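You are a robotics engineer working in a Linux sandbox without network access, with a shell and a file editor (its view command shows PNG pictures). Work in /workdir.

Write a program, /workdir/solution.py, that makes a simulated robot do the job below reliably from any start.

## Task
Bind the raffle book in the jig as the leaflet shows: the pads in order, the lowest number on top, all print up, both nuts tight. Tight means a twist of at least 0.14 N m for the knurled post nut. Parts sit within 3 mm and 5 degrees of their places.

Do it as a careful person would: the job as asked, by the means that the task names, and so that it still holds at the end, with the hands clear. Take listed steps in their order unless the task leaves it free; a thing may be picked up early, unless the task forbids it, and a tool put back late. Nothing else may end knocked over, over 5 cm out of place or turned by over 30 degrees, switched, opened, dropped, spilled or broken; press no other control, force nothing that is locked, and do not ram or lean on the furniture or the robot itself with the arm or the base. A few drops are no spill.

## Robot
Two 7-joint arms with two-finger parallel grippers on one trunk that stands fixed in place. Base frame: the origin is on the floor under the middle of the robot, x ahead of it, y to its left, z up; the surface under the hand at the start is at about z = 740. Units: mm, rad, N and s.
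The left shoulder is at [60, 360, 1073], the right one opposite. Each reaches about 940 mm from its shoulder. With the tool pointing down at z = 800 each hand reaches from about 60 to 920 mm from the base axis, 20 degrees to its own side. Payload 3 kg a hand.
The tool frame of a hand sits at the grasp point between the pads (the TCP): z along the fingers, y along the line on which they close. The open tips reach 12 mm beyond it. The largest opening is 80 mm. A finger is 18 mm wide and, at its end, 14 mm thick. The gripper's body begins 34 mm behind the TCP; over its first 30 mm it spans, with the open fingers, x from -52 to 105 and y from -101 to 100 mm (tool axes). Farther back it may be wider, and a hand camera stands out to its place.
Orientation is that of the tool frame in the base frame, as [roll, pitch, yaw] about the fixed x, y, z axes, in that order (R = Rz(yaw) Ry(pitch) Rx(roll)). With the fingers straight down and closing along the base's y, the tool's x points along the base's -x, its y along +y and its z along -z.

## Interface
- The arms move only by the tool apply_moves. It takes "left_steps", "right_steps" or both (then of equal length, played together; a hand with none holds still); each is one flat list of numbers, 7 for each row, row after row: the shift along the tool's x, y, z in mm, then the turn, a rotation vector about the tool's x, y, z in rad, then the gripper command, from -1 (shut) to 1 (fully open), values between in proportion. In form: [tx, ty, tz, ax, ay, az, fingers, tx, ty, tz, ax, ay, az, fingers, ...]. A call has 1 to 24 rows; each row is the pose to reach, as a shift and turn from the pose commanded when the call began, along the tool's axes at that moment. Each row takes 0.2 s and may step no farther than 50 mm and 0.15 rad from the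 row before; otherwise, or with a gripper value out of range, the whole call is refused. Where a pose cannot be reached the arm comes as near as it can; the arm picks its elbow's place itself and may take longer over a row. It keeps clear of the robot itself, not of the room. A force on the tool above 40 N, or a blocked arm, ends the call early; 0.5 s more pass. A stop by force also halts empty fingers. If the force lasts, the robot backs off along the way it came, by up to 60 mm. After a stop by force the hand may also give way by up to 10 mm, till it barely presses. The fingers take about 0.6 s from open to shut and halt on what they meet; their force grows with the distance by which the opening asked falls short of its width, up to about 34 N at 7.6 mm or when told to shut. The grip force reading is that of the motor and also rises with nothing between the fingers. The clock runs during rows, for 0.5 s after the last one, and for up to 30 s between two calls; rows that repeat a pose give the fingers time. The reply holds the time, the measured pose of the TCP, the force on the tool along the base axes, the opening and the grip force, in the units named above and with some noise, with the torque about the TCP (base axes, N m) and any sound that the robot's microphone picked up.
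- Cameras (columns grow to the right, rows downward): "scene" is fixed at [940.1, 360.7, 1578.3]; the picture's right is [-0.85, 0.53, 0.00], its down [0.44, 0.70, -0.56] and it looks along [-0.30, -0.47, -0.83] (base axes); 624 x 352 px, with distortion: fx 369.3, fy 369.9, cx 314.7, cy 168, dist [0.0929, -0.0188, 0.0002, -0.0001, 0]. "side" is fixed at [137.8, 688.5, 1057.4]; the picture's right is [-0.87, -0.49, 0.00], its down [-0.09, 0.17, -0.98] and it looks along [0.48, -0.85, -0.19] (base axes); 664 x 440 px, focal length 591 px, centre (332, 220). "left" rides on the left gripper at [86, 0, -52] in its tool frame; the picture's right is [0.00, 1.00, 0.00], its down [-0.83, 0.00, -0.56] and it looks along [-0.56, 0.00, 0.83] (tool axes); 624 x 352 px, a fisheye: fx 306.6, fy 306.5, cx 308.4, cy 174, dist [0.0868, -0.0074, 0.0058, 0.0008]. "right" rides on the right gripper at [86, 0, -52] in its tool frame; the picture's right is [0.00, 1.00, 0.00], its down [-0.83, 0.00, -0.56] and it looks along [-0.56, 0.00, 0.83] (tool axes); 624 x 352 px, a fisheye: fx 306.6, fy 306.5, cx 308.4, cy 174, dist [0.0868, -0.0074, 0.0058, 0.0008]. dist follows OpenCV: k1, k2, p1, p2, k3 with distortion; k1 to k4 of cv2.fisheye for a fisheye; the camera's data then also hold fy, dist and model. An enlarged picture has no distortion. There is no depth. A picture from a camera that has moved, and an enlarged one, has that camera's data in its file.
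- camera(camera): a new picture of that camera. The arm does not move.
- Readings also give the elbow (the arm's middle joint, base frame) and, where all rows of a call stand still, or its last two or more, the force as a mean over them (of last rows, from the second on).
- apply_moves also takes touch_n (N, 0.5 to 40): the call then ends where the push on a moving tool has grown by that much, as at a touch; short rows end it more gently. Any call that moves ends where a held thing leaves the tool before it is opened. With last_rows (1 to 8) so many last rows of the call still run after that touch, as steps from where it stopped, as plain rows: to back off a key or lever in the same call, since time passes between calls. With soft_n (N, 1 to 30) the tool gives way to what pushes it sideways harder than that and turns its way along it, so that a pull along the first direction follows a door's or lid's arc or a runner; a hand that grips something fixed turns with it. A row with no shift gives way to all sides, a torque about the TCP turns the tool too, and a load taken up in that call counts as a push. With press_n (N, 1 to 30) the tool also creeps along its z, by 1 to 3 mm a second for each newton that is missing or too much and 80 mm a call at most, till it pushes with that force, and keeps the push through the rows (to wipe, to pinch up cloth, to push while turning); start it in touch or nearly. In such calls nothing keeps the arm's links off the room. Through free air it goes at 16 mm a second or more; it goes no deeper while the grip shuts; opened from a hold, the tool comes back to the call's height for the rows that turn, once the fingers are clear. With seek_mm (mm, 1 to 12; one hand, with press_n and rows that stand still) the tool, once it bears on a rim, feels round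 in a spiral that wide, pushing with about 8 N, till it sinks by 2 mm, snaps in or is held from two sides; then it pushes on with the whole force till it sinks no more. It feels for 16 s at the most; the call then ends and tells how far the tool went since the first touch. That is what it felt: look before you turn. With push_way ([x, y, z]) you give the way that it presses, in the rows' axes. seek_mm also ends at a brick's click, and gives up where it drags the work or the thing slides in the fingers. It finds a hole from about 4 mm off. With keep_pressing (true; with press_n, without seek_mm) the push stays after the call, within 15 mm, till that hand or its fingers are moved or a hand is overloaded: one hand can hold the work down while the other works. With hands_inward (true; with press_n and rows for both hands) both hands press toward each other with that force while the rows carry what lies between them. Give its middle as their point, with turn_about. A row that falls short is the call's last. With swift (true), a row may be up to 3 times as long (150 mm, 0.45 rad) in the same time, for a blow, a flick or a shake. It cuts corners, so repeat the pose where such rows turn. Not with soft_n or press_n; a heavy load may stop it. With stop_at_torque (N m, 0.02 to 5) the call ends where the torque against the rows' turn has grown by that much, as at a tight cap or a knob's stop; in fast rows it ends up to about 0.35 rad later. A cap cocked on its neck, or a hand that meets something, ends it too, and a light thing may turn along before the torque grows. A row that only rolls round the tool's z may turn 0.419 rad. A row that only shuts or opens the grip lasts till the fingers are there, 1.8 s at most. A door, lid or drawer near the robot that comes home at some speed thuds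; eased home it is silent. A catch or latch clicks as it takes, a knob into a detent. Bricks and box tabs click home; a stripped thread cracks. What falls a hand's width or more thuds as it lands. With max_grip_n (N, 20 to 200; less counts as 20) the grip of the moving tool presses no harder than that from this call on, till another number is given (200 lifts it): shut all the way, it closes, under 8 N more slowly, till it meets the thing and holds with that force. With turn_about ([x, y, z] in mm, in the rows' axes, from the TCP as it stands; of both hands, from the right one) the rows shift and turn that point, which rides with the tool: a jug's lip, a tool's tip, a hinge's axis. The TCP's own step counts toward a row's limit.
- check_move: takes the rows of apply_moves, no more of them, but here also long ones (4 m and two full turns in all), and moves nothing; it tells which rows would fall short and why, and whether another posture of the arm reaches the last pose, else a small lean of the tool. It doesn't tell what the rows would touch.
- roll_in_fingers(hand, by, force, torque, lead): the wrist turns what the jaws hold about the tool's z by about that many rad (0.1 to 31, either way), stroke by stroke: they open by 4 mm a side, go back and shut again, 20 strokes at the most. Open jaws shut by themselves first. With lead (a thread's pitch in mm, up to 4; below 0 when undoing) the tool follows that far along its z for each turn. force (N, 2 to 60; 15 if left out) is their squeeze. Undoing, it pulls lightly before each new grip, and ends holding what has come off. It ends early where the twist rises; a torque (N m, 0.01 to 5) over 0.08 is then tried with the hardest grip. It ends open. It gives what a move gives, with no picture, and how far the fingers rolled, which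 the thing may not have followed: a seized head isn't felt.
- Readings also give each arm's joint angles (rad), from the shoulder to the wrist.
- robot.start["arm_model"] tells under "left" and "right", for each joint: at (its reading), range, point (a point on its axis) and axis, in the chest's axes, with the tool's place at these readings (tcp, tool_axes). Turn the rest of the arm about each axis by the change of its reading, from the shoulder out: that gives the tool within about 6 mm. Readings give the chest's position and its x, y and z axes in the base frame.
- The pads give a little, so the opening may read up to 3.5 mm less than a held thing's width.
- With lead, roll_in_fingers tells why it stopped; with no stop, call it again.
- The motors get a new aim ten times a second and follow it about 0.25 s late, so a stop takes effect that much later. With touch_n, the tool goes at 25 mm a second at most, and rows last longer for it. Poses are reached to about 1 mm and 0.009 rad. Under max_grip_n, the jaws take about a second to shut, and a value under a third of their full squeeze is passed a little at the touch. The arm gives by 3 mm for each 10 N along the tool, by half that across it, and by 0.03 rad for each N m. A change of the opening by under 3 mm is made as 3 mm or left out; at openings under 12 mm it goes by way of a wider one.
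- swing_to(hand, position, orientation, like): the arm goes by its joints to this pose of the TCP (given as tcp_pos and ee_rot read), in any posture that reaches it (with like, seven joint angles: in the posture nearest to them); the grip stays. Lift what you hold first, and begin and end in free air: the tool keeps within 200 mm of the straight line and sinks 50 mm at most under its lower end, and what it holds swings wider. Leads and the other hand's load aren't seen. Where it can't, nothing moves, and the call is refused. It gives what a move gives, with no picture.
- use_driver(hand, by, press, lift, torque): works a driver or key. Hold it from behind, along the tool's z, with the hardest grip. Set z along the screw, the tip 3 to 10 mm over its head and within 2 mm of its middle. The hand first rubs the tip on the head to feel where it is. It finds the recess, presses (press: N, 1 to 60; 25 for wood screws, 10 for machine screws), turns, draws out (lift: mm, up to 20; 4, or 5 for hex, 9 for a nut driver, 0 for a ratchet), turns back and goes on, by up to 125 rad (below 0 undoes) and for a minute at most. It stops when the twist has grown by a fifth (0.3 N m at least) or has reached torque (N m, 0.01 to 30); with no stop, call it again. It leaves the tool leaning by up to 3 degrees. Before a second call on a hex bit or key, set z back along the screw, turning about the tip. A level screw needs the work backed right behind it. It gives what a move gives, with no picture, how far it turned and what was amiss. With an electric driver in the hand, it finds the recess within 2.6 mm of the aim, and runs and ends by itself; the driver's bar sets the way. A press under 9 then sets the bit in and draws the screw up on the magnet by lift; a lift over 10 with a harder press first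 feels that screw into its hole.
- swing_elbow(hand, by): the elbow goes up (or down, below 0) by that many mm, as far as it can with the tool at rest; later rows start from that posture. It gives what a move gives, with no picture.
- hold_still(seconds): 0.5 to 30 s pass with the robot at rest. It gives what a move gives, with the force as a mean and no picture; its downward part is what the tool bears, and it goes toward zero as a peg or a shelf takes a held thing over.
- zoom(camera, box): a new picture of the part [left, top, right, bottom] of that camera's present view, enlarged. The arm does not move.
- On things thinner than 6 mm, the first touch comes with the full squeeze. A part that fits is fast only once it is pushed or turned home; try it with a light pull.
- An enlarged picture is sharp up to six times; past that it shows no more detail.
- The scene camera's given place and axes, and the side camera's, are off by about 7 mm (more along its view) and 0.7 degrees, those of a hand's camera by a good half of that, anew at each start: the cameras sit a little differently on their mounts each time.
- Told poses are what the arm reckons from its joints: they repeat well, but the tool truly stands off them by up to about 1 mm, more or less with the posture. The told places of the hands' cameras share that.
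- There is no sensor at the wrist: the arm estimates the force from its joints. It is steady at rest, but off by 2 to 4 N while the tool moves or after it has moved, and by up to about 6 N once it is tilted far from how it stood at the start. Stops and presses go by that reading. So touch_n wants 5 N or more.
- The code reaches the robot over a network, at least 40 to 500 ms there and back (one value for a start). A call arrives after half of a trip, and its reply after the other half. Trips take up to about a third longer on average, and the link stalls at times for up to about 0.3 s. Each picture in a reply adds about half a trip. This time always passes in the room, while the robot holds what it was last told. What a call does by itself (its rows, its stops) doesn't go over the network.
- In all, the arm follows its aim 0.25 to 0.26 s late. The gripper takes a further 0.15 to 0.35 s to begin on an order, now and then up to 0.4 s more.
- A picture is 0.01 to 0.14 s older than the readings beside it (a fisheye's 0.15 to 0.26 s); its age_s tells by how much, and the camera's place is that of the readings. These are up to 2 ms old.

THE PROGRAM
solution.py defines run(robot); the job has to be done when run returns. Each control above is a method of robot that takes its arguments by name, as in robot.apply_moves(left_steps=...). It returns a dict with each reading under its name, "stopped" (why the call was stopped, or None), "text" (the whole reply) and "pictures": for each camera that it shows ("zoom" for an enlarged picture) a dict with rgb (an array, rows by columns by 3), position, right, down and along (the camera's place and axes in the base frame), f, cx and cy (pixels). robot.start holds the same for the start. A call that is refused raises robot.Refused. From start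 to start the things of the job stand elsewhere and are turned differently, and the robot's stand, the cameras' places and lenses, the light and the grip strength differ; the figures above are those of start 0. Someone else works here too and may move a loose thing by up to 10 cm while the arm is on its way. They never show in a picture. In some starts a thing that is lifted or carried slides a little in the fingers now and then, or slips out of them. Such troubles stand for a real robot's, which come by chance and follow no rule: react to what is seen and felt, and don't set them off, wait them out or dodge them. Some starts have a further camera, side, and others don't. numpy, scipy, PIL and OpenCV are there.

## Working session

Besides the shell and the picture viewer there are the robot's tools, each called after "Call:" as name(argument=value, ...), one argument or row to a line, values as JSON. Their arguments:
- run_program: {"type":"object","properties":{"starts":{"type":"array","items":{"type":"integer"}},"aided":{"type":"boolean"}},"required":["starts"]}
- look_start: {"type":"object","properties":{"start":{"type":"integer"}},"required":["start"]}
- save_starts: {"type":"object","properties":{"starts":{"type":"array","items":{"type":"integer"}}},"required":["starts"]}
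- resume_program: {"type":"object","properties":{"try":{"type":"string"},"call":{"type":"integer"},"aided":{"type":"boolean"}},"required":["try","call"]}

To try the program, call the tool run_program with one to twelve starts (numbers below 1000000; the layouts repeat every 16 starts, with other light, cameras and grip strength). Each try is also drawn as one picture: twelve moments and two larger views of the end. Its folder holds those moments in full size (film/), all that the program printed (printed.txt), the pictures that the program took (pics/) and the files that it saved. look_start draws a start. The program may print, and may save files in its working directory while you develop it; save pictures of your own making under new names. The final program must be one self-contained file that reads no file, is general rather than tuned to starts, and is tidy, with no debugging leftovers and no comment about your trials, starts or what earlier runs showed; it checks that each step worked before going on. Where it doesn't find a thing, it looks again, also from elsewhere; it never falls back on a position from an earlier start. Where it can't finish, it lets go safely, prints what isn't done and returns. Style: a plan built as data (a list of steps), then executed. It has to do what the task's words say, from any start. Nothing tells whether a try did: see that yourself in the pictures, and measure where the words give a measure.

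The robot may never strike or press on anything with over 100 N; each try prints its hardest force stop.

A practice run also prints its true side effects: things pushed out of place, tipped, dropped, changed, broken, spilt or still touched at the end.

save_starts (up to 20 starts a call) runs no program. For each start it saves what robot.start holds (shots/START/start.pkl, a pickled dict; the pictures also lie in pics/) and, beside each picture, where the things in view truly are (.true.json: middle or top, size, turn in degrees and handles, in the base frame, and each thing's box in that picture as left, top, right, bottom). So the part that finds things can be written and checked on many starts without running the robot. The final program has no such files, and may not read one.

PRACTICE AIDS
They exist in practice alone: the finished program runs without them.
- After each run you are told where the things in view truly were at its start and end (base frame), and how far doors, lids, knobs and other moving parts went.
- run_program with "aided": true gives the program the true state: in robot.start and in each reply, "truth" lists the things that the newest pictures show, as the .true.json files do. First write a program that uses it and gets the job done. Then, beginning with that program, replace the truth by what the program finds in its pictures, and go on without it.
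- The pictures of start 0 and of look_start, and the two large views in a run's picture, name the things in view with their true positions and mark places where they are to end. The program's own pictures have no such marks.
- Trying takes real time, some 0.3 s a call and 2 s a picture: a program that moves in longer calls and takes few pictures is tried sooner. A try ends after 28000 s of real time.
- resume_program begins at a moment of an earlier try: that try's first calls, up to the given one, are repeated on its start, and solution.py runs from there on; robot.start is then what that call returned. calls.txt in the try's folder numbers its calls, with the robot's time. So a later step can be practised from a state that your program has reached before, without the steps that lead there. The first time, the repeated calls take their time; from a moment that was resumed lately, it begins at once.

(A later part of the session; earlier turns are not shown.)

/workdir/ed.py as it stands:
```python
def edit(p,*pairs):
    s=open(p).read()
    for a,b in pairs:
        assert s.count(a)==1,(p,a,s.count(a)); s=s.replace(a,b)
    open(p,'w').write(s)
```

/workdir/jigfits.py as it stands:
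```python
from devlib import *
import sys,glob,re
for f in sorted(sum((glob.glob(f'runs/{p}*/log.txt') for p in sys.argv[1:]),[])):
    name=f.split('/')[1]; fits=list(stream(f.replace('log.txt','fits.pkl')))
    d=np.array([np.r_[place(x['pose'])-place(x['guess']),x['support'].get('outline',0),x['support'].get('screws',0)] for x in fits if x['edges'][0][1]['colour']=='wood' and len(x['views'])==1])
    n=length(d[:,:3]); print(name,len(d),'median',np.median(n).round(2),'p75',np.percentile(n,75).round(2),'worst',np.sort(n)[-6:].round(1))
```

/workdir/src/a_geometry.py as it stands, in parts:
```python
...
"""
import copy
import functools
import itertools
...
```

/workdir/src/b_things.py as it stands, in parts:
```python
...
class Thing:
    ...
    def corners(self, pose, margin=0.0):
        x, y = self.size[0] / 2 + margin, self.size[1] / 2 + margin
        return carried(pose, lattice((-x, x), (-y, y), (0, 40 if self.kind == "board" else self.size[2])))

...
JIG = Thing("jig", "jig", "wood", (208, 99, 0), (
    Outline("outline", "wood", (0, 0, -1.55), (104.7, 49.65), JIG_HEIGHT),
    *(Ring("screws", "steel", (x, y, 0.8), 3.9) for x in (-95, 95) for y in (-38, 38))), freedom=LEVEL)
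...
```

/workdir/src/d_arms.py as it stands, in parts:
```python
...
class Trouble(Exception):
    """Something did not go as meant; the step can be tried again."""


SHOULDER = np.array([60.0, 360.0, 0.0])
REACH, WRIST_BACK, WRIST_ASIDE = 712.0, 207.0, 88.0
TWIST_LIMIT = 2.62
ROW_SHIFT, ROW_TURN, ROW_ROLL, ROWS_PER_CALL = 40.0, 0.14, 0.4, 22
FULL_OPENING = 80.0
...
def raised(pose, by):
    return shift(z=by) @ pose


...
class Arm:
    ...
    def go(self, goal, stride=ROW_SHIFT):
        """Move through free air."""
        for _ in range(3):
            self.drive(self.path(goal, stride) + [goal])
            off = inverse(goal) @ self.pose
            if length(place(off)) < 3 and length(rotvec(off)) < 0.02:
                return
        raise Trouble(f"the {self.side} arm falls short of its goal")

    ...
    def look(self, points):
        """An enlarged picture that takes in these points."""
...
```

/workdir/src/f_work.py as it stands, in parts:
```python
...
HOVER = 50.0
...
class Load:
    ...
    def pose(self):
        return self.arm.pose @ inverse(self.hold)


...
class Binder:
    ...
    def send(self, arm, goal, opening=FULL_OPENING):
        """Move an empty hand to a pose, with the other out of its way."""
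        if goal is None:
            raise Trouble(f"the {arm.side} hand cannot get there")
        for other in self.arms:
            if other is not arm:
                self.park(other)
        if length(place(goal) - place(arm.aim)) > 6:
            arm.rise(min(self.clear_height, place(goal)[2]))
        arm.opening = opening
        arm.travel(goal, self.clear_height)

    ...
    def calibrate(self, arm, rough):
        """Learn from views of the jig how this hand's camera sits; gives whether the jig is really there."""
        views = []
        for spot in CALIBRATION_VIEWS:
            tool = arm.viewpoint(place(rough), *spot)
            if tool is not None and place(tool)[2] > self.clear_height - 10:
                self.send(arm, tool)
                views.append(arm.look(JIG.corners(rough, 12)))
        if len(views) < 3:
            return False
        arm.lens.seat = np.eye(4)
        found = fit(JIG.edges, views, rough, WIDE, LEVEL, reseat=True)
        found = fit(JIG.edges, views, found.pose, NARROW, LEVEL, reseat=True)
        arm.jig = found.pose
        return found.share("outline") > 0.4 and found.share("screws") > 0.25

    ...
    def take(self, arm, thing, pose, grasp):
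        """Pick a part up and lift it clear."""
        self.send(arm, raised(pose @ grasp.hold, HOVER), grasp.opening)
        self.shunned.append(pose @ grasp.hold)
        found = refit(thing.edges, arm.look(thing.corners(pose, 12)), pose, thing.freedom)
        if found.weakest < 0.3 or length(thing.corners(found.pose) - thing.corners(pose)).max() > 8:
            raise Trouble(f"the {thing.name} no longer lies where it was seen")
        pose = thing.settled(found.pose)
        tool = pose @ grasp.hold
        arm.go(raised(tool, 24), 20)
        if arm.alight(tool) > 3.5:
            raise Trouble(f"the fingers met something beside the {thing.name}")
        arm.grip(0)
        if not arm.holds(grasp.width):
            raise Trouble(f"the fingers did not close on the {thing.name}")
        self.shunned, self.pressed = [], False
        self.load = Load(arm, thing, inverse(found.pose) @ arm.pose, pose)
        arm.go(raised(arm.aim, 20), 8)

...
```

View /workdir/runs/037_start127/film.png

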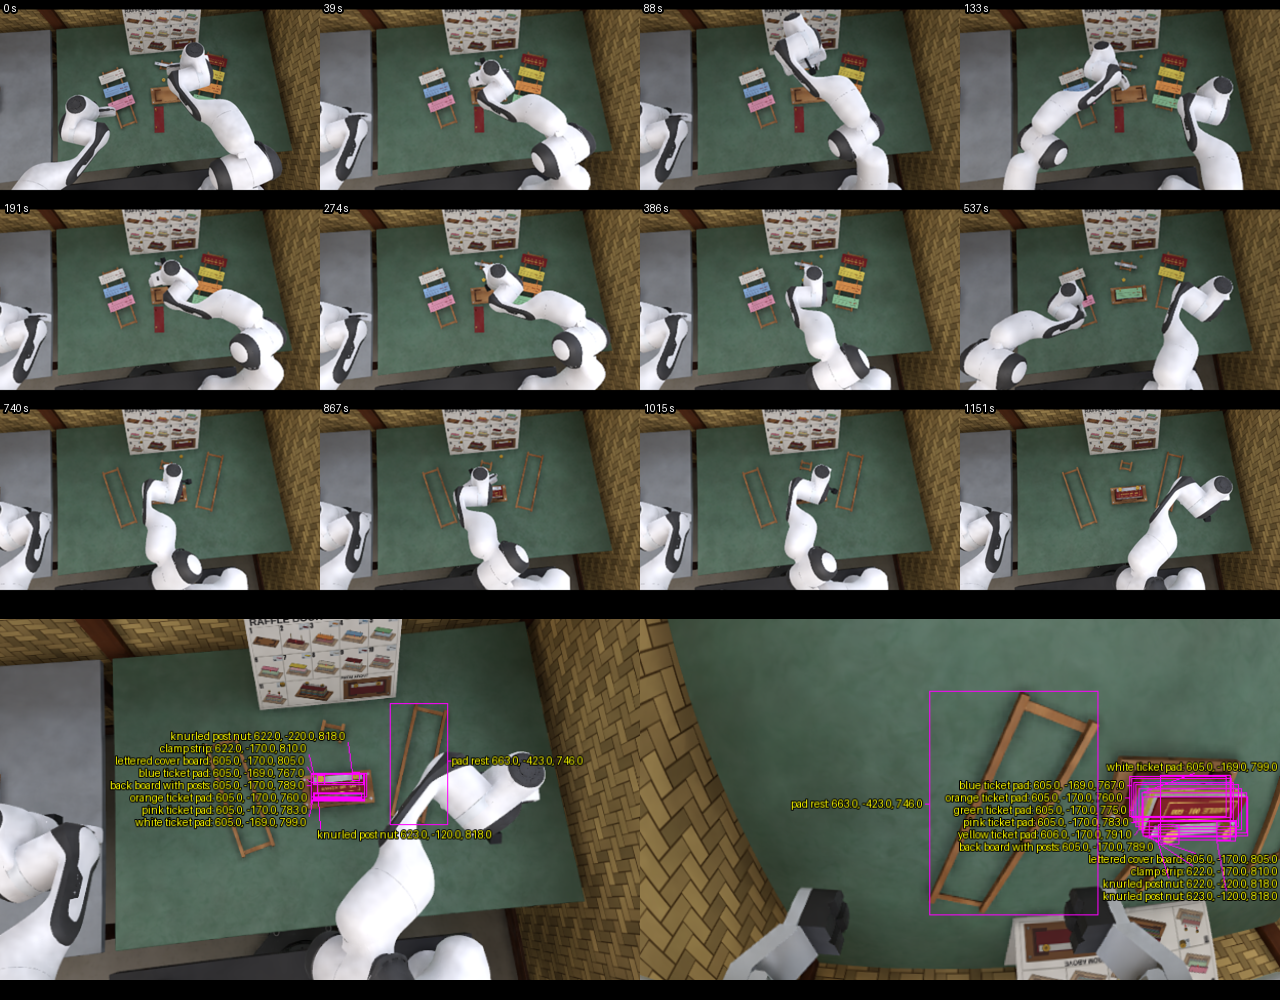

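```bash
cd /workdir && for s in 132 135; do n=$(grep -n 'no longer lies' runs/037_start$s/log.txt | head -1 | cut -d: -f1); sed -n "$((n-24)),$((n+14))p" runs/037_start$s/log.txt | cut -c1-190; echo; done
```

```text
[487 t 799.1]      . appl r 2  [673.0, -71.0, 859.5] F [0.5, 0.0, -0.6] w 80.0 
[488 t 799.1]     fit#101 v88 wood [ 655.11 -120.95  752.3 ] yaw -90.13 n [-0.01  0.01] {'outline': 0.46, 'screws': 0.5}
[488 t 799.1]     fit#102 v88 brass [673.37 -71.06 812.02] yaw -90.13 n [-0.01  0.01] {'outline': 0.97, 'holes': 0.81, 'flanks': 0.93}
[488 t 799.1]   => inspect [ 0.07  0.65 -1.27] yaw 0.00 n [-0.  0.] cpu 0.1
[488 t 799.1] ==== STEP 12 put a nut on the right post leaflet 932.0 table 740.3273313627838
[488 t 799.1] bring put a nut on the right post 
[488 t 799.1]   find put a nut on the right post
[489 t 800.7]      . appl r 2  [672.8, -71.2, 870.5] F [0.9, 0.0, -1.7] w 80.0 
[490 t 805.0]      . appl r 18  [720.6, -16.7, 936.5] F [-0.3, 0.4, 0.9] w 80.0 
[491 t 805.0]     fit#103 v89 brass [751.23   3.84 741.78] yaw 0.00 n [-0. -0.] {'outline': 1.0, 'holes': 1.0, 'flanks': 0.79}
[491 t 805.0]   => find [751.23   3.84 741.78] yaw 0.00 n [0. 0.] cpu 0.7
[491 t 805.0]   choose_grasp put a nut on the right post 
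[491 t 805.0]   => choose_grasp right [-0.  -0.  13.5] lean [ 0. -0.  0.] yaw 75 cost 0.0 open 34.6 cpu 0.1
[491 t 805.0]   aim_point right put a nut on the right post  
[492 t 808.3]      . appl r 10  [672.5, -170.9, 871.3] F [-0.2, 0.4, 0.4] w 80.0 
[493 t 809.4]      . appl r 2  [672.4, -170.6, 859.6] F [0.4, -0.1, 0.6] w 80.0 
[494 t 809.4]     fit#104 v90 wood [ 655.2  -121.08  752.27] yaw -90.10 n [-0.01  0.01] {'outline': 0.84, 'screws': 0.45}
[494 t 809.4]     fit#105 v90 post [ 654.96 -121.62  752.27] yaw -90.10 n [-0.01  0.01] {'posts': 1.0, 'tips': 1.0}
[494 t 809.4]   => aim_point [ 672.37 -171.64  817.28] yaw -0.10 n [-0.01  0.01] cpu 0.1
[494 t 809.4]   take right nut  
[495 t 811.2]      . appl r 2  [672.8, -170.9, 871.5] F [0.8, 0.7, 0.1] w 34.2 
[496 t 813.2]      . appl r 6  [751.7, 3.8, 871.7] F [-0.1, 1.2, 1.5] w 34.2 
[497 t 814.4]      . appl r 3  [751.5, 3.6, 805.5] F [0.9, 1.3, -0.5] w 34.2 
[498 t 814.4]     fit#106 v91 brass [751.23   3.84 741.78] yaw 0.00 n [0. 0.] {'outline': 0.0, 'holes': 0.0, 'flanks': 0.0}
[498 t 814.4]     TROUBLE the nut no longer lies where it was seen
[498 t 814.4]   TROUBLE the nut no longer lies where it was seen
[498 t 814.4] let_go put a nut on the right post
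[499 t 816.6]    . appl r 5  [751.3, 3.5, 871.5] F [-0.3, 0.7, -1.0] w 34.2 
[499 t 816.6] bring put a nut on the right post 
[499 t 816.6]   find put a nut on the right post
[500 t 820.5]      . appl r 16  [479.7, -480.1, 1020.0] F [0.4, 1.9, -0.2] w 34.2 
[501 t 824.5]      . appl l 17  [715.0, -18.4, 933.8] F [-2.7, 0.9, -1.4] w 80.0 
[502 t 824.5]     fit#107 v92 brass [750.6  -70.64 742.81] yaw 0.00 n [-0.  0.] {'outline': 1.0, 'holes': 1.0, 'flanks': 0.71}
[502 t 824.5]     fit#108 v92 brass [750.59 -70.63 742.84] yaw 0.00 n [-0.  0.] {'outline': 1.0, 'holes': 1.0, 'flanks': 0.71}
[502 t 824.5]   => find [750.6  -70.64 742.81] yaw 0.00 n [0. 0.] cpu 0.5
[502 t 824.5]   choose_grasp put a nut on the right post 
[502 t 824.5]   => choose_grasp right [ 0.  -0.  13.5] lean [0. 0. 0.] yaw 165 cost 0.0 open 34.6 cpu 0.2
[502 t 824.5]   aim_point right put a nut on the right post  
[503 t 829.5]      . appl l 17  [479.6, 479.9, 1020.7] F [-0.8, 1.6, -0.3] w 80.0 

[448 t 753.7]     fit#97 v85 brass [623.4  -70.38 812.78] yaw -90.21 n [ 0.02 -0.04] {'outline': 0.93, 'holes': 0.62, 'flanks': 0.93}
[448 t 753.7]   => inspect [ 1.03  0.97 -0.72] yaw -0.00 n [-0.  0.] cpu 0.5
[448 t 753.7] ==== STEP 12 put a nut on the right post leaflet 878.0 table 740.3695781504032
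[448 t 753.7] bring put a nut on the right post 
[448 t 753.7]   find put a nut on the right post
[449 t 755.8]      . appl r 2  [621.6, -69.8, 870.9] F [-0.1, 1.9, 0.5] w 80.0 
[450 t 761.0]      . appl r 22  [531.6, -183.1, 928.8] F [-2.0, 0.3, 2.5] w 80.0 
[451 t 762.3]      . appl r 3  [523.1, -193.7, 934.2] F [-1.0, 0.0, 1.5] w 80.0 
[453 t 765.5]      . appl r 6  [720.8, -202.5, 938.5] F [-1.5, 1.9, 2.0] w 80.0 
[454 t 765.5]     fit#98 v87 brass [ 706.91 -206.31  741.32] yaw -0.00 n [-0. -0.] {'outline': 1.0, 'holes': 1.0, 'flanks': 1.0}
[454 t 765.5]   => find [ 706.91 -206.31  741.32] yaw -0.00 n [0. 0.] cpu 1.6
[454 t 765.5]   choose_grasp put a nut on the right post 
[454 t 765.5]   => choose_grasp right [-0.  -0.  13.5] lean [ 0. -0.  0.] yaw 15 cost 0.0 open 34.6 cpu 0.1
[454 t 765.5]   aim_point right put a nut on the right post  
[455 t 769.4]      . appl r 12  [620.6, -170.1, 871.1] F [-0.3, 1.6, -0.8] w 80.0 
[456 t 770.5]      . appl r 2  [621.7, -169.6, 860.0] F [-0.8, 0.9, 0.4] w 80.0 
[457 t 770.5]     fit#99 v88 wood [ 604.73 -119.49  752.49] yaw -90.28 n [ 0.02 -0.05] {'outline': 0.62, 'screws': 0.67}
[457 t 770.5]     fit#100 v88 post [ 604.09 -120.35  752.49] yaw -90.28 n [ 0.02 -0.05] {'posts': 1.0, 'tips': 0.91}
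[457 t 770.5]   => aim_point [ 621.37 -170.49  817.44] yaw 44.72 n [ 0.02 -0.05] cpu 0.1
[457 t 770.5]   take right nut  
[458 t 772.4]      . appl r 2  [621.5, -169.4, 871.1] F [-1.6, 1.7, 0.2] w 34.4 
[459 t 774.5]      . appl r 7  [706.3, -206.7, 871.1] F [-1.4, 0.5, 0.3] w 34.4 
[460 t 775.8]      . appl r 3  [706.9, -206.1, 804.5] F [-1.5, 2.0, -1.5] w 34.4 
[461 t 775.8]     fit#101 v89 brass [ 706.91 -206.31  741.32] yaw -0.00 n [0. 0.] {'outline': 0.0, 'holes': 0.0, 'flanks': 0.0}
[461 t 775.8]     TROUBLE the nut no longer lies where it was seen
[461 t 775.8]   TROUBLE the nut no longer lies where it was seen
[461 t 775.8] let_go put a nut on the right post
[462 t 778.1]    . appl r 5  [706.5, -206.1, 871.2] F [-1.9, 1.5, -0.4] w 34.4 
[462 t 778.1] bring put a nut on the right post 
[462 t 778.1]   find put a nut on the right post
[463 t 781.8]      . appl r 15  [720.1, -167.0, 934.2] F [-1.8, 1.3, -0.9] w 79.7 
[464 t 781.8]     fit#102 v90 brass [ 779.98 -244.29  740.88] yaw 0.00 n [-0.  0.] {'outline': 1.0, 'holes': 1.0, 'flanks': 1.0}
[464 t 781.8]   => find [ 779.98 -244.29  740.88] yaw 0.00 n [0. 0.] cpu 0.3
[464 t 781.8]   choose_grasp put a nut on the right post 
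[464 t 781.8]   => choose_grasp right [-0.  -0.  13.5] lean [ 0. -0.  0.] yaw 60 cost 0.0 open 34.6 cpu 0.1
[464 t 781.8]   aim_point right put a nut on the right post  
[465 t 785.2]      . appl r 10  [621.1, -169.1, 870.7] F [-0.2, 2.1, -0.5] w 79.7 
[466 t 786.3]      . appl r 2  [621.1, -169.8, 860.1] F [-0.5, 2.8, 0.1] w 79.7 
[467 t 786.3]     fit#103 v91 wood [ 604.81 -118.9   752.7 ] yaw -90.27 n [ 0.02 -0.05] {'outline': 0.6, 'screws': 0.67}
```

```bash
cd /workdir && n=$(grep -n 'TROUBLE the part slipped' runs/037_start126/log.txt | head -1 | cut -d: -f1); sed -n "$((n-3)),$((n+150))p" runs/037_start126/log.txt | grep -v 'fit#.*outline.: 0\.[0-5]' | cut -c1-190
```

```text
[300 t 523.6]      . appl r 4  [733.0, -424.6, 783.8] F [0.5, 0.9, -0.1] w 54.7 
[301 t 524.9]    . appl r 3  [732.9, -424.1, 853.2] F [0.3, -0.2, 0.6] w 54.7 
[302 t 528.1]    . appl r 11  [605.5, -79.6, 853.0] F [-1.6, 1.9, 0.7] w 0.0 stopped in row 11 (right hand): the held thing left the tool; the commanded pose is now the measured one
[302 t 528.1]   TROUBLE the part slipped out of the fingers
[302 t 528.1] let_go thread the cover on the posts
[303 t 529.0]    . appl r 2 {'max_grip_n': 200.0} [605.6, -79.5, 853.1] F [-1.4, 1.5, 1.6] w 0.0 g 20.2 
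[304 t 530.4]    . appl r 2 {'max_grip_n': 200.0} [605.6, -79.5, 853.1] F [-1.4, 1.5, 1.7] w 12.2 g 0.0 
[305 t 531.4]    . appl r 2  [605.3, -79.5, 871.7] F [-0.2, 0.0, 0.7] w 12.2 
[305 t 531.4] bring thread the cover on the posts 
[305 t 531.4]   find thread the cover on the posts
[306 t 534.0]      . appl r 9  [608.9, -29.0, 934.5] F [-0.5, 1.0, 0.5] w 79.8 
[307 t 534.0]     fit#91 v72 red [608.7  -77.43 820.01] yaw -89.72 n [-27.85   0.76] {'outline': 0.77, 'holes': 0.34}
[307 t 534.0]     fit#92 v72 red [608.21 -77.09 817.73] yaw -89.82 n [-28.84  -0.04] {'outline': 0.67, 'holes': 0.84}
[307 t 534.0]   => find [608.21 -77.09 817.73] yaw -89.82 n [-28.84  -0.04] cpu 2.3
[307 t 534.0]   choose_grasp thread the cover on the posts 
[307 t 534.0]   => choose_grasp right [ 8.  -0.  12.8] lean [0. 0. 0.] yaw 180 cost 0.0 open 69 cpu 1.0
[307 t 534.0]   take right cover  
[308 t 540.4]      . appl r 12  [601.6, -85.2, 878.7] F [-1.3, -0.4, 1.1] w 68.8 
[309 t 540.4]     fit#93 v73 red [607.71 -76.84 818.04] yaw -89.71 n [-28.91   0.12] {'outline': 0.89, 'holes': 0.88}
[310 t 541.8]      . appl r 3  [601.6, -84.9, 853.2] F [-2.0, 0.4, 3.0] w 68.8 
[311 t 544.0]      . appl r 8 {'touch_n': 6.0} [601.4, -84.8, 832.5] F [-0.4, -0.5, 4.0] w 68.8  T [0.05, 0.29, 0.03]
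[312 t 545.6]      . appl r 5 {'touch_n': 6.0} [600.9, -84.7, 832.0] F [-0.7, -0.8, 4.0] w 68.8 stopped in row 5 (right hand): the force on the tool changed by as much as was asked; the comm
[313 t 546.5]      . appl r 2  [601.5, -85.4, 832.4] F [-0.3, 0.5, 3.6] w 68.8 
[313 t 546.5]     TROUBLE the fingers met something beside the cover
[313 t 546.5]   TROUBLE the fingers met something beside the cover
[313 t 546.5] let_go thread the cover on the posts
[314 t 547.7]    . appl r 3  [601.9, -84.7, 871.1] F [-0.5, -0.3, 1.0] w 68.8 
[314 t 547.7] bring thread the cover on the posts 
[314 t 547.7]   find thread the cover on the posts
[315 t 552.7]      . appl r 22  [639.2, -89.8, 922.5] F [0.5, 0.3, 0.7] w 79.8 
[316 t 554.5]      . appl r 6  [648.7, -90.3, 935.0] F [0.7, 0.6, 1.3] w 79.8 
[317 t 554.5]     fit#94 v74 red [607.78 -76.59 817.25] yaw -89.57 n [-26.66   0.95] {'outline': 0.85, 'holes': 0.47}
[317 t 554.5]     fit#95 v74 red [607.18 -77.42 817.45] yaw -89.74 n [-28.94  -0.35] {'outline': 0.67, 'holes': 0.84}
[317 t 554.5]     fit#97 v74 red [634.37 -55.42 764.47] yaw 92.33 n [56.63 -0.31] {'outline': 0.63, 'holes': 0.5}
[317 t 554.5]   => find [607.18 -77.42 817.45] yaw -89.74 n [-28.94  -0.35] cpu 2.4
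[317 t 554.5]   choose_grasp thread the cover on the posts 
[317 t 554.5]   => choose_grasp left [-24.    0.   12.8] lean [ 0. -0.  0.] yaw 0 cost 1.3 open 69 cpu 0.1
[317 t 554.5]   take left cover  
[318 t 560.2]      . appl r 12  [479.7, -479.6, 1020.8] F [0.4, 1.4, 1.3] w 79.8 
[319 t 564.5]      . appl l 19  [602.1, -53.9, 877.4] F [-1.0, -2.2, 1.5] w 69.2 
[320 t 564.5]     fit#100 v75 red [606.95 -76.57 817.62] yaw -90.03 n [-28.83   0.32] {'outline': 0.99, 'holes': 0.88}
[321 t 566.7]      . appl l 3  [601.0, -52.2, 851.6] F [-0.8, -2.0, 1.2] w 69.2 
[322 t 568.7]      . appl l 7 {'touch_n': 6.0} [600.8, -52.8, 831.0] F [1.2, -2.8, 2.8] w 69.2  T [0.06, 0.31, 0.4]
[323 t 570.3]      . appl l 5 {'touch_n': 6.0} [600.9, -52.8, 826.6] F [2.2, -3.3, 2.3] w 69.2  T [0.19, 0.32, 0.34]
[324 t 571.3]      . appl l 2  [600.4, -52.9, 827.9] F [1.5, -2.7, 1.4] w 69.2 
[325 t 573.2]      . appl l 2 {'max_grip_n': 200.0} [599.1, -53.0, 829.1] F [-6.3, -2.1, 3.8] w 55.5 g 25.8 
[326 t 574.6]      . appl l 4  [600.7, -52.1, 848.3] F [0.3, -2.7, 1.7] w 55.1 
[326 t 574.6]   regard_load
[327 t 574.6]     fit#101 v76 red [607.29 -76.27 836.96] yaw -89.52 n [-26.01   0.09] {'outline': 0.93, 'holes': 0.94}
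[327 t 574.6]   => regard_load [-24.16  -0.47  13.14] lean [ 3.17 -0.3   0.  ] yaw -0.65 cpu 0.1
[327 t 574.6]   set_aside thread the cover on the posts
[327 t 574.6]     free_spot thread the cover on the posts
[327 t 574.6]     => free_spot [ 460.   -140.    740.59] yaw -89.80 n [0. 0.] cpu 0.2
[328 t 575.9]      . appl l 2  [600.6, -52.1, 853.4] F [1.5, -2.4, 1.8] w 55.1 
[329 t 577.9]      . appl l 7  [459.6, -115.7, 852.9] F [0.4, -1.1, 0.9] w 55.1 
[330 t 579.1]      . appl l 3  [459.7, -115.2, 775.3] F [-0.3, -1.6, 1.5] w 55.1 
[331 t 581.1]      . appl l 7 {'touch_n': 6.0} [459.7, -115.4, 756.3] F [0.9, -2.2, -0.5] w 55.1  T [0.12, 0.12, 0.2]
[332 t 582.7]      . appl l 5 {'touch_n': 6.0} [459.3, -115.8, 754.7] F [0.7, -1.5, 4.1] w 55.1  T [0.15, 0.27, 0.19]
[333 t 583.7]      . appl l 2  [459.3, -115.7, 754.9] F [1.3, -1.6, 3.4] w 55.1 
[334 t 585.1]      . appl l 2 {'max_grip_n': 200.0} [461.0, -115.7, 754.9] F [3.0, -1.4, 5.9] w 68.4 g 0.1 
[335 t 586.5]      . appl l 3  [459.6, -116.2, 772.7] F [-0.3, -2.0, 1.6] w 69.2 
[335 t 586.5] bring thread the cover on the posts 
[335 t 586.5]   find thread the cover on the posts
[336 t 587.9]      . appl l 4  [458.8, -115.9, 871.0] F [0.7, -2.5, 2.2] w 69.2 
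[337 t 592.1]      . appl l 17  [478.5, 480.0, 1020.4] F [-1.7, -1.5, 0.5] w 69.2 
[338 t 594.6]      . appl r 10  [500.2, -151.9, 934.8] F [1.5, -0.4, 0.7] w 79.8 
[339 t 594.6]     fit#102 v77 red [ 460.85 -140.57  739.52] yaw -89.84 n [-0.01 -0.22] {'outline': 1.0, 'holes': 1.0}
[339 t 594.6]   => find [ 460.85 -140.57  739.52] yaw -89.84 n [0. 0.] cpu 1.0
[339 t 594.6]   choose_grasp thread the cover on the posts 
[339 t 594.6]   => choose_grasp right [ 8.  -0.  12.8] lean [0. 0. 0.] yaw 180 cost 0.0 open 69 cpu 0.1
[339 t 594.6]   aim_point right thread the cover on the posts  
[340 t 600.8]      . appl r 22  [605.1, -79.1, 871.9] F [-0.5, 0.6, 1.8] w 79.8 
[341 t 601.8]      . appl r 2  [604.9, -78.9, 860.4] F [-0.3, 0.7, 1.6] w 79.8 
[342 t 601.8]     fit#103 v78 wood [605.98 -70.89 752.56] yaw -89.70 n [-0.01  0.05] {'outline': 0.87, 'screws': 0.64}
[342 t 601.8]     fit#104 v78 post [606.04 -71.06 752.55] yaw -89.79 n [-0.01  0.05] {'posts': 0.96, 'tips': 1.0}
[342 t 601.8]   => aim_point [606.03 -71.01 804.55] yaw -89.79 n [-0.01  0.05] cpu 0.1
[342 t 601.8]   take right cover  
[343 t 603.5]      . appl r 2  [605.0, -79.2, 871.5] F [0.3, 2.0, 0.5] w 68.8 
[344 t 605.3]      . appl r 6  [461.0, -149.0, 871.0] F [0.3, 1.3, 2.0] w 68.8 
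[345 t 606.5]      . appl r 3  [461.4, -148.8, 802.2] F [0.8, 0.6, 2.2] w 68.8 
[346 t 606.5]     fit#105 v79 red [ 460.9  -140.4   739.37] yaw -89.72 n [-0.03  0.03] {'outline': 1.0, 'holes': 1.0}
[347 t 607.9]      . appl r 3  [461.1, -148.5, 776.3] F [0.5, 1.7, 2.0] w 68.8 
[348 t 610.1]      . appl r 8 {'touch_n': 6.0} [461.0, -148.0, 755.7] F [0.0, 1.0, 1.3] w 68.8  T [-0.04, -0.01, 0.1]
[349 t 612.0]      . appl r 5 {'touch_n': 6.0} [461.2, -148.3, 752.3] F [0.8, 0.4, 1.8] w 68.8 stopped in row 5 (right hand): the force on the tool changed by as much as was asked; the comma
[350 t 613.0]      . appl r 2  [460.5, -148.8, 753.5] F [1.0, 0.9, 0.8] w 68.8 
[351 t 614.9]      . appl r 2 {'max_grip_n': 200.0} [460.7, -148.7, 753.5] F [0.8, 1.3, 1.0] w 54.7 g 25.9 
[352 t 616.3]      . appl r 4  [461.0, -148.8, 773.1] F [-0.2, 0.9, 1.2] w 54.7 
[353 t 617.7]    . appl r 4  [460.5, -148.7, 854.8] F [-0.6, 0.2, 1.5] w 54.7 
[354 t 619.5]    . appl r 6  [605.5, -78.8, 853.7] F [-0.5, 0.7, 1.6] w 54.7 
[354 t 619.5]   regard_load
[355 t 619.5]     fit#106 v80 red [606.02 -70.44 839.98] yaw -89.62 n [-0.07  0.07] {'outline': 0.95, 'holes': 1.0}
[355 t 619.5]   => regard_load [ 8.37 -0.56 13.71] lean [ 0.25 -0.27  0.  ] yaw 179.84 cpu 0.1
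[355 t 619.5]   slide_down_posts thread the cover on the posts 
[356 t 620.7]      . appl r 2  [605.7, -78.8, 844.5] F [0.6, 0.4, 1.3] w 54.7 
[357 t 623.3]      . appl r 10 {'touch_n': 6.0} [605.8, -78.8, 830.0] F [-0.8, 0.2, 0.4] w 54.7  T [0.07, -0.01, 0.03]
[357 t 623.3]     regard_load
[358 t 623.3]       fit#107 v81 red [606.22 -70.22 816.08] yaw -89.64 n [0.03 0.07] {'outline': 0.93, 'holes': 0.41}
[358 t 623.3]     => regard_load [ 8.6  -0.48 13.91] lean [ 0.24 -0.21  0.  ] yaw 179.86 cpu 0.5
[359 t 624.9]      . appl r 2 {'touch_n': 6.0} [605.9, -79.4, 821.3] F [-0.2, -0.1, 0.9] w 54.7  T [0.06, 0.0, 0.17]
[360 t 626.5]      . appl r 5 {'touch_n': 6.0} [605.8, -79.6, 817.5] F [-0.1, 0.3, 1.8] w 54.7  T [0.03, 0.05, 0.04]
[361 t 627.7]    . appl r 2 {'max_grip_n': 200.0} [605.9, -79.6, 817.4] F [-0.1, 0.3, 2.1] w 68.8 g 0.1 
[362 t 628.9]    . appl r 3  [605.0, -80.2, 837.0] F [0.8, 0.7, 0.2] w 68.8 
[362 t 628.9]   confirm right thread the cover on the posts 
[362 t 628.9]     inspect right thread the cover on the posts 
[363 t 629.9]        . appl r 2  [604.9, -79.8, 860.3] F [0.1, 0.3, 0.7] w 68.8 
[364 t 631.1]        . appl r 2  [605.8, -79.8, 860.3] F [-0.2, 0.2, 0.9] w 79.8 
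[365 t 631.1]       fit#108 v82 wood [605.94 -71.   752.54] yaw -89.67 n [-0.01  0.05] {'outline': 0.85, 'screws': 0.5}
[365 t 631.1]       fit#109 v82 red [606.54 -71.43 803.53] yaw -89.63 n [0.24 0.07] {'outline': 0.88, 'holes': 0.38}
[365 t 631.1]     => inspect [ 0.48  0.6  -1.01] yaw 0.04 n [-0.03  0.25] cpu 0.5
[365 t 631.1]   => confirm True cpu 0.5
[365 t 631.1] ==== STEP 9 thread the clamp strip on the posts leaflet 878.0 table 740.5884468613667
[365 t 631.1] bring thread the clamp strip on the posts 
[365 t 631.1]   find thread the clamp strip on the posts
[366 t 634.5]      . appl r 2  [605.8, -80.0, 871.8] F [0.1, 0.6, 0.5] w 79.8 
[367 t 637.7]      . appl r 13  [710.4, -41.9, 938.7] F [0.7, 0.8, 1.1] w 79.8 
[368 t 637.7]     fit#110 v83 steel [722.6  -35.19 751.65] yaw 74.79 n [ 0.88 -0.96] {'outline': 1.0, 'holes': 1.0}
[368 t 637.7]   => find [722.6  -35.19 751.65] yaw 74.79 n [0. 0.] cpu 2.8
[368 t 637.7]   choose_grasp thread the clamp strip on the posts 
[368 t 637.7]   => choose_grasp left [50.  -0.  12.8] lean [0. 0. 0.] yaw 180 cost 3.5 open 31 cpu 1.3
[368 t 637.7]   take left clamp strip  
[369 t 643.7]      . appl r 14  [479.2, -480.9, 1019.5] F [-0.2, 0.4, 1.8] w 79.8 
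[370 t 647.4]      . appl l 15  [735.9, 12.7, 869.5] F [-0.3, -1.0, 3.0] w 31.2 
[371 t 648.6]      . appl l 3  [735.1, 12.9, 814.0] F [-0.7, -1.9, 1.7] w 31.2 
[372 t 648.6]     fit#111 v84 steel [721.8  -34.4  751.51] yaw 74.51 n [-0.04  0.21] {'outline': 1.0, 'holes': 1.0}
[373 t 650.0]      . appl l 3  [735.9, 14.0, 788.4] F [-1.9, -0.1, 0.7] w 31.2 
[374 t 652.1]      . appl l 8 {'touch_n': 6.0} [735.9, 13.5, 766.8] F [0.6, -2.0, 1.2] w 31.2  T [0.18, 0.06, 0.21]
[375 t 653.8]      . appl l 5 {'touch_n': 6.0} [735.6, 14.2, 762.2] F [1.0, -1.1, 2.2] w 31.2  T [0.1, 0.07, 0.12]
[376 t 654.7]      . appl l 2  [735.4, 14.3, 764.2] F [1.0, -0.8, 1.4] w 31.2 
[377 t 656.2]      . appl l 2 {'max_grip_n': 200.0} [735.5, 14.3, 764.2] F [1.3, -0.6, 1.2] w 17.5 g 25.9 
[378 t 657.5]      . appl l 4  [735.0, 13.9, 783.8] F [0.3, -0.5, -0.2] w 17.5 
[378 t 657.5]   regard_load
[379 t 657.5]     fit#112 v85 steel [720.71 -36.05 770.86] yaw 74.04 n [0.11 0.4 ] {'outline': 0.92, 'holes': 0.97}
[379 t 657.5]   => regard_load [51.86 -0.01 13.32] lean [-0.19 -0.7  -0.  ] yaw -179.85 cpu 0.1
[379 t 657.5]   set_aside thread the clamp strip on the posts
[379 t 657.5]     free_spot thread the clamp strip on the posts
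[379 t 657.5]     => free_spot [380.   -70.   740.59] yaw 90.20 n [0. 0.] cpu 0.2
[380 t 659.1]      . appl l 3  [735.2, 14.1, 853.8] F [-0.2, -1.6, 0.3] w 17.5 
[381 t 661.7]      . appl l 10  [379.5, -17.8, 852.9] F [-0.5, -2.5, 1.2] w 17.5 
[382 t 663.2]      . appl l 3  [380.0, -17.6, 775.3] F [0.0, 0.2, 1.2] w 17.5 
[383 t 665.2]      . appl l 7 {'touch_n': 6.0} [380.0, -17.9, 756.9] F [-0.2, -2.7, 1.5] w 17.5  T [0.27, -0.1, 0.18]
[384 t 666.8]      . appl l 5 {'touch_n': 6.0} [380.3, -18.1, 752.4] F [-0.3, -3.7, 2.0] w 17.5  T [0.1, -0.05, 0.18]
[385 t 667.8]      . appl l 2  [380.2, -18.4, 753.5] F [0.3, -2.7, 0.7] w 17.5 
[386 t 669.2]      . appl l 2 {'max_grip_n': 200.0} [380.2, -18.4, 753.5] F [0.0, -1.9, 1.0] w 31.5 g 0.1 
[387 t 670.4]      . appl l 3  [379.7, -18.5, 773.8] F [0.7, -2.2, -0.1] w 31.5 
[387 t 670.4] bring thread the clamp strip on the posts 
[387 t 670.4]   find thread the clamp strip on the posts
[388 t 671.8]      . appl l 4  [379.3, -18.2, 871.2] F [-0.1, -1.2, 0.3] w 31.5 
[389 t 675.4]      . appl l 15  [479.8, 480.1, 1021.1] F [-0.7, -1.0, 1.6] w 31.5 
[390 t 678.9]      . appl r 14  [411.4, -41.8, 934.7] F [0.2, 0.5, -0.7] w 79.8 
[391 t 678.9]     fit#113 v86 steel [380.41 -69.75 739.08] yaw 90.62 n [6.99 0.15] {'outline': 1.0, 'holes': 1.0}
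[391 t 678.9]   => find [380.41 -69.75 739.08] yaw 90.62 n [0. 0.] cpu 0.9
```

```bash
cd /workdir && python - <<'EOF'
from ed import edit
edit('src/a_geometry.py',('import copy\n','import contextlib\nimport copy\n'))
edit('src/d_arms.py',
('''    """Something did not go as meant; the step can be tried again."""

''','''    """Something did not go as meant; the step can be tried again."""


class OutOfReach(Trouble):
    """A hand cannot take up a pose."""

'''),
('''raise Trouble(f"the {self.side} arm falls short of its goal")''','''raise OutOfReach(f"the {self.side} arm falls short of its goal")'''))
edit('src/f_work.py',
('''raise Trouble(f"the {arm.side} hand cannot get there")''','''raise OutOfReach(f"the {arm.side} hand cannot get there")'''),
('''                self.send(arm, tool)
                views.append(arm.look(JIG.corners(rough, 12)))
''','''                with contextlib.suppress(OutOfReach):
                    self.send(arm, tool)
                    views.append(arm.look(JIG.corners(rough, 12)))
'''),
('''        self.send(arm, raised(pose @ grasp.hold, HOVER), grasp.opening)
        self.shunned.append(pose @ grasp.hold)
''','''        self.shunned.append(pose @ grasp.hold)
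        self.send(arm, raised(pose @ grasp.hold, HOVER), grasp.opening)
'''))
EOF
cat touches.py | head -30; python touches.py 037 | tail -30; python jigfits.py 037 | tail -15
```

```text
import re,sys,glob,collections,numpy as np
rows=[];tot=collections.Counter()
for f in sorted(sum((glob.glob(f'runs/{p}*/log.txt') for p in sys.argv[1:]),[])):
    prev={};ctx=''
    for l in open(f):
        m=re.match(r'\[ *(\d+) t *[\d.]+\] *(take|tighten|set_aside|slide_down_posts|set_on_post|lower_between_fences|dislodge|press_home)\b',l)
        if m: ctx=m[2]
        m=re.match(r'\[ *(\d+) t.*?\. appl (\w) (\d+) (\{.*?\})? *(\[.*?\]) F (\[.*?\])',l)
        if not m: continue
        p=np.array(eval(m[5]))
        if m[4] and 'touch_n' in m[4]:
            tot[ctx]+=1
            s=re.search(r'stopped in row (\d+)',l)
            if s: rows.append((ctx,f.split('/')[1],m[1],m[2],int(s[1]),int(m[3]),round(float(np.linalg.norm(p-prev[m[2]])),1),p[2],m[6]))
        prev[m[2]]=p
print(tot)
for r in sorted(rows):
    if r[4]<r[5]-1: print(*r)
print(collections.Counter(r[0] for r in rows if r[4]>=r[5]-1))
Counter({'take': 292, 'slide_down_posts': 288, 'tighten': 37, 'lower_between_fences': 24, 'set_on_post': 24, 'set_aside': 14})
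set_on_post 037_start130 343 r 8 14 3.4 841.6 [0.0, 0.2, 0.8]
Counter({'take': 6, 'set_on_post': 4, 'set_aside': 3})
037_start124 29 median 0.45 p75 0.66 worst [0.7 0.7 0.7 0.7 0.8 0.8]
037_start125 28 median 0.43 p75 0.58 worst [0.6 0.7 0.7 0.7 0.8 0.9]
037_start126 29 median 0.38 p75 0.45 worst [0.5 0.5 0.5 0.5 0.6 0.6]
037_start127 28 median 0.53 p75 0.83 worst [1.  1.1 1.2 1.2 1.4 1.4]
037_start128 28 median 0.62 p75 0.92 worst [1.  1.1 1.1 1.1 1.3 1.3]
037_start129 28 median 0.34 p75 0.45 worst [0.5 0.5 0.5 0.6 0.6 0.6]
037_start130 30 median 0.76 p75 1.25 worst [1.7 1.8 1.8 1.9 2.  2.1]
037_start131 29 median 0.29 p75 0.35 worst [0.4 0.4 0.4 0.4 0.4 0.6]
037_start132 29 median 0.34 p75 0.41 worst [0.5 0.5 0.6 0.7 0.7 0.7]
037_start133 28 median 0.37 p75 0.58 worst [0.6 0.7 0.7 0.7 0.8 0.9]
037_start134 29 median 0.27 p75 0.34 worst [0.4 0.4 0.4 0.4 0.5 0.5]
037_start135 30 median 0.53 p75 0.62 worst [0.6 0.6 0.7 0.7 0.8 1.1]
```

```bash
cd /workdir && cat jigfits.py; sed -n '/STEP 10/,/STEP 11/p' runs/037_start130/log.txt | cut -c1-200; grep 'calibrate T' runs/037_start130/log.txt; grep 'wood' runs/037_start130/log.txt | cut -c1-150
```

```text
from devlib import *
import sys,glob,re
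for f in sorted(sum((glob.glob(f'runs/{p}*/log.txt') for p in sys.argv[1:]),[])):
    name=f.split('/')[1]; fits=list(stream(f.replace('log.txt','fits.pkl')))
    d=np.array([np.r_[place(x['pose'])-place(x['guess']),x['support'].get('outline',0),x['support'].get('screws',0)] for x in fits if x['edges'][0][1]['colour']=='wood' and len(x['views'])==1])
    n=length(d[:,:3]); print(name,len(d),'median',np.median(n).round(2),'p75',np.percentile(n,75).round(2),'worst',np.sort(n)[-6:].round(1))
[322 t 524.9] ==== STEP 10 put a nut on the left post leaflet 884.0 table 740.7715479744938
[322 t 524.9] bring put a nut on the left post 
[322 t 524.9]   find put a nut on the left post
[323 t 526.7]      . appl r 2  [621.9, -129.8, 872.0] F [0.1, 0.5, -1.2] w 80.1 
[324 t 530.5]      . appl r 16  [538.0, -125.3, 934.8] F [1.9, 1.2, 0.4] w 80.1 
[325 t 530.5]     fit#82 v75 brass [ 501.09 -145.52  742.87] yaw -0.00 n [-0.  0.] {'outline': 1.0, 'holes': 1.0}
[325 t 530.5]   => find [ 501.09 -145.52  742.87] yaw -0.00 n [0. 0.] cpu 0.6
[325 t 530.5]   choose_grasp put a nut on the left post 
[325 t 530.5]   => choose_grasp right [-0.  -0.  13.5] lean [ 0. -0.  0.] yaw 30 cost 0.0 open 34.6 cpu 0.1
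[325 t 530.5]   aim_point right put a nut on the left post  
[326 t 534.5]      . appl r 14  [622.8, -70.5, 872.2] F [-0.5, -0.5, 0.1] w 80.1 
[327 t 535.5]      . appl r 2  [623.0, -70.2, 861.1] F [-0.1, 0.5, -0.1] w 80.1 
[328 t 535.5]     fit#83 v76 wood [ 602.01 -119.31  753.25] yaw -92.29 n [ 0.04 -0.01] {'outline': 0.83, 'screws': 0.0}
[328 t 535.5]     fit#84 v76 post [ 602.01 -119.85  753.25] yaw -92.29 n [ 0.04 -0.01] {'posts': 1.0, 'tips': 1.0}
[328 t 535.5]   => aim_point [621.54 -70.61 818.25] yaw 42.71 n [ 0.04 -0.01] cpu 0.1
[328 t 535.5]   take right nut  
[329 t 537.2]      . appl r 2  [622.6, -70.5, 872.2] F [0.0, 0.3, 0.1] w 34.6 
[330 t 539.3]      . appl r 7  [500.7, -145.8, 871.6] F [-0.9, 0.3, -0.3] w 34.6 
[331 t 540.5]      . appl r 3  [501.1, -145.5, 806.1] F [-0.7, 0.5, -0.6] w 34.6 
[332 t 540.5]     fit#85 v77 brass [ 500.79 -147.26  741.44] yaw 0.00 n [0. 0.] {'outline': 1.0, 'holes': 1.0, 'flanks': 1.0}
[333 t 542.0]      . appl r 3  [500.8, -147.6, 778.7] F [-1.0, 0.7, -0.4] w 34.6 
[334 t 544.0]      . appl r 7 {'touch_n': 6.0} [501.0, -147.4, 757.9] F [-1.0, 0.8, 0.4] w 34.6  T [0.08, -0.14, 0.06]
[335 t 545.6]      . appl r 5 {'touch_n': 6.0} [500.0, -147.0, 753.3] F [-0.1, 0.3, 0.5] w 34.6  T [0.11, -0.06, 0.03]
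[336 t 546.6]      . appl r 2  [500.7, -147.3, 755.1] F [-0.7, 0.2, -1.1] w 34.6 
[337 t 548.0]      . appl r 2 {'max_grip_n': 200.0} [500.6, -147.2, 755.2] F [-0.6, 0.1, -1.3] w 19.6 g 39.4 
[338 t 549.4]      . appl r 4  [501.0, -147.6, 774.7] F [-0.8, 1.1, -1.1] w 19.6 
[339 t 550.6]    . appl r 3  [500.6, -147.5, 854.4] F [-0.7, 0.3, -0.9] w 19.6 
[340 t 552.6]    . appl r 7  [621.4, -71.6, 854.5] F [0.1, 0.2, -0.1] w 19.6 
[340 t 552.6]   regard_load
[341 t 552.6]     fit#86 v78 brass [620.99 -71.37 840.75] yaw -107.37 n [0.23 0.11] {'outline': 0.85, 'holes': 1.0}
[341 t 552.6]   => regard_load [ 0.09 -0.43 13.75] lean [0.02 0.01 0.  ] yaw 30.11 cpu 0.1
[341 t 552.6]   set_on_post put a nut on the left post 
[342 t 553.8]      . appl r 2  [621.7, -71.0, 845.0] F [-0.9, 0.7, -0.5] w 19.6 
[343 t 556.0]      . appl r 14 {'touch_n': 6.0} [622.2, -70.8, 841.6] F [0.0, 0.2, 0.8] w 18.5 stopped in row 8 (right hand): the force on the tool changed by as much as was asked; the commanded pose 
[344 t 560.9]      . appl r 2 {'press_n': 8.0, 'seek_mm': 4} [622.0, -74.4, 832.5] F [-0.1, 0.1, 0.5] w 18.5 the right tool went since the first touch: [-0.4, -3.6, -8.8] | stopped in row 2 (right han
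[344 t 560.9]     regard_load
[345 t 560.9]       fit#87 v79 brass [621.11 -73.92 819.61] yaw -107.49 n [ 0.22 -0.31] {'outline': 0.82, 'holes': 1.0}
[345 t 560.9]     => regard_load [ 0.34 -0.87 12.9 ] lean [0.02 0.01 0.  ] yaw 30.11 cpu 0.1
[346 t 562.5]    . appl r 2 {'max_grip_n': 200.0} [622.0, -74.4, 832.5] F [0.2, -0.6, -0.5] w 32.5 g 0.1 
[347 t 563.7]    . appl r 3  [622.0, -74.2, 852.4] F [-0.2, 0.3, 0.0] w 32.5 
[347 t 563.7]   confirm right put a nut on the left post 
[347 t 563.7]     inspect right put a nut on the left post 
[348 t 564.7]        . appl r 2  [622.4, -74.6, 860.9] F [-0.2, -0.3, -0.4] w 32.5 
[349 t 566.3]        . appl r 2  [622.0, -74.3, 860.5] F [-0.2, -0.1, -0.6] w 80.1 
[350 t 566.3]       fit#88 v80 wood [ 601.86 -119.21  753.13] yaw -92.24 n [ 0.04 -0.01] {'outline': 0.82, 'screws': 0.0}
[350 t 566.3]       fit#89 v80 brass [621.62 -71.38 818.1 ] yaw -92.24 n [ 0.04 -0.01] {'outline': 0.97, 'holes': 1.0, 'flanks': 0.93}
[350 t 566.3]     => inspect [ 1.43  0.33 -0.03] yaw -0.00 n [0. 0.] cpu 0.1
[350 t 566.3]   => confirm True cpu 0.1
[350 t 566.3] ==== STEP 11 tighten the left nut leaflet 884.0 table 740.7715479744938
[ 24 t  43.4] => calibrate True [ 603.87 -119.77  752.97] yaw -92.05 n [ 0.04 -0.01] seat [-0.59 -4.55  5.42] [ -5.82 -11.01  26.32] cpu 1.1
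[ 44 t  82.5] => calibrate True [ 604.78 -119.61  752.57] yaw -90.30 n [-0.02  0.01] seat [ 0.84 -0.11 -1.11] [ 4.05 -0.34 10.62] cpu 1.0
[ 24 t  43.4]   fit#1 v10 wood [ 603.86 -119.76  753.  ] yaw -92.06 n [ 0.02 -0.  ] {'outline': 0.71, 'screws': 0.6}
[ 24 t  43.4]   fit#2 v10 wood [ 603.87 -119.77  752.97] yaw -92.05 n [ 0.04 -0.01] {'outline': 0.72, 'screws': 0.61}
[ 44 t  82.5]   fit#3 v18 wood [ 604.78 -119.61  752.57] yaw -90.30 n [-0.01  0.  ] {'outline': 0.87, 'screws': 0.76}
[ 44 t  82.5]   fit#4 v18 wood [ 604.78 -119.61  752.57] yaw -90.30 n [-0.02  0.01] {'outline': 0.87, 'screws': 0.76}
[ 54 t 109.1]     fit#6 v21 wood [ 605.29 -119.12  752.85] yaw -90.31 n [-0.02  0.  ] {'outline': 1.0, 'screws': 0.94}
[ 81 t 147.4]       fit#10 v25 wood [ 605.07 -119.23  752.76] yaw -90.32 n [-0.02 -0.  ] {'outline': 0.97, 'screws': 0.94}
[ 88 t 164.5]     fit#14 v27 wood [ 603.54 -120.08  752.74] yaw -92.19 n [ 0.04 -0.02] {'outline': 0.85, 'screws': 0.77}
[111 t 198.0]       fit#19 v31 wood [ 603.64 -119.82  752.5 ] yaw -92.16 n [ 0.04 -0.02] {'outline': 0.85, 'screws': 0.77}
[118 t 214.4]     fit#23 v33 wood [ 605.04 -119.4   752.62] yaw -90.25 n [-0.02  0.02] {'outline': 0.99, 'screws': 0.98}
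[141 t 245.4]       fit#28 v37 wood [ 605.12 -119.35  752.39] yaw -90.27 n [-0.02  0.02] {'outline': 0.99, 'screws': 0.97}
[148 t 262.5]     fit#32 v39 wood [ 603.66 -120.44  752.53] yaw -92.20 n [ 0.04 -0.02] {'outline': 0.87, 'screws': 0.77}
[171 t 294.1]       fit#37 v43 wood [ 603.94 -120.11  752.78] yaw -92.21 n [ 0.04 -0.02] {'outline': 0.85, 'screws': 0.8}
[178 t 310.6]     fit#41 v45 wood [ 605.19 -119.17  752.43] yaw -90.22 n [-0.02  0.01] {'outline': 0.89, 'screws': 0.97}
[201 t 341.2]       fit#46 v49 wood [ 605.02 -119.57  752.44] yaw -90.26 n [-0.02  0.01] {'outline': 0.88, 'screws': 0.91}
[208 t 358.1]     fit#50 v51 wood [ 603.92 -120.58  752.88] yaw -92.24 n [ 0.04 -0.01] {'outline': 0.85, 'screws': 0.67}
[231 t 387.7]       fit#55 v55 wood [ 604.03 -120.2   752.98] yaw -92.21 n [ 0.04 -0.02] {'outline': 0.84, 'screws': 0.59}
[238 t 403.9]     fit#59 v57 wood [ 605.42 -119.35  752.47] yaw -90.27 n [-0.02  0.01] {'outline': 0.88, 'screws': 0.72}
[261 t 433.4]       fit#64 v61 wood [ 605.24 -119.22  752.56] yaw -90.26 n [-0.02  0.01] {'outline': 0.87, 'screws': 0.66}
[270 t 454.3]     fit#67 v64 wood [ 604.09 -120.97  753.31] yaw -92.25 n [ 0.04 -0.01] {'outline': 0.85, 'screws': 0.53}
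[293 t 483.9]       fit#72 v68 wood [ 604.17 -120.89  753.26] yaw -92.24 n [ 0.04 -0.01] {'outline': 0.85, 'screws': 0.47}
[299 t 496.2]     fit#75 v70 wood [ 604.1  -120.31  753.47] yaw -92.20 n [ 0.04 -0.01] {'outline': 0.59, 'screws': 0.69}
[322 t 524.9]       fit#80 v74 wood [ 604.44 -120.12  753.33] yaw -92.25 n [ 0.04 -0.01] {'outline': 0.79, 'screws': 0.61}
[328 t 535.5]     fit#83 v76 wood [ 602.01 -119.31  753.25] yaw -92.29 n [ 0.04 -0.01] {'outline': 0.83, 'screws': 0.0}
[350 t 566.3]       fit#88 v80 wood [ 601.86 -119.21  753.13] yaw -92.24 n [ 0.04 -0.01] {'outline': 0.82, 'screws': 0.0}
[352 t 567.6]     fit#90 v81 wood [ 602.28 -119.33  752.83] yaw -91.80 n [ 0.04 -0.01] {'outline': 0.4, 'screws': 0.0}
[485 t 755.7]     fit#92 v82 wood [ 603.1  -119.91  753.2 ] yaw -92.18 n [ 0.04 -0.01] {'outline': 0.31, 'screws': 0.12}
[496 t 780.3]     fit#100 v85 wood [ 605.61 -119.42  753.38] yaw -92.24 n [ 0.04 -0.02] {'outline': 0.84, 'screws': 0.44}
[517 t 807.7]       fit#105 v89 wood [ 605.79 -119.3   753.16] yaw -92.23 n [ 0.04 -0.01] {'outline': 0.77, 'screws': 0.48}
[521 t 811.1]     fit#107 v90 wood [ 605.62 -119.53  752.92] yaw -92.20 n [ 0.04 -0.01] {'outline': 0.61, 'screws': 0.5}
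[648 t 999.7]     fit#109 v91 wood [ 604.09 -120.35  752.65] yaw -91.62 n [ 0.04 -0.01] {'outline': 0.14, 'screws': 0.38}
[652 t1004.9]     fit#111 v92 wood [ 605.02 -119.46  752.81] yaw -91.74 n [ 0.04 -0.01] {'outline': 0.28, 'screws': 0.36}
[675 t1040.1]     fit#113 v93 wood [ 604.32 -120.17  752.82] yaw -91.69 n [ 0.04 -0.01] {'outline': 0.17, 'screws': 0.31}
[679 t1045.1]     fit#115 v94 wood [ 603.86 -119.76  752.98] yaw -92.05 n [ 0.04 -0.01] {'outline': 0.0, 'screws': 0.0}
[699 t1077.6]     fit#117 v95 wood [ 603.1  -121.12  753.21] yaw -92.22 n [ 0.04 -0.  ] {'outline': 0.48, 'screws': 0.33}
```

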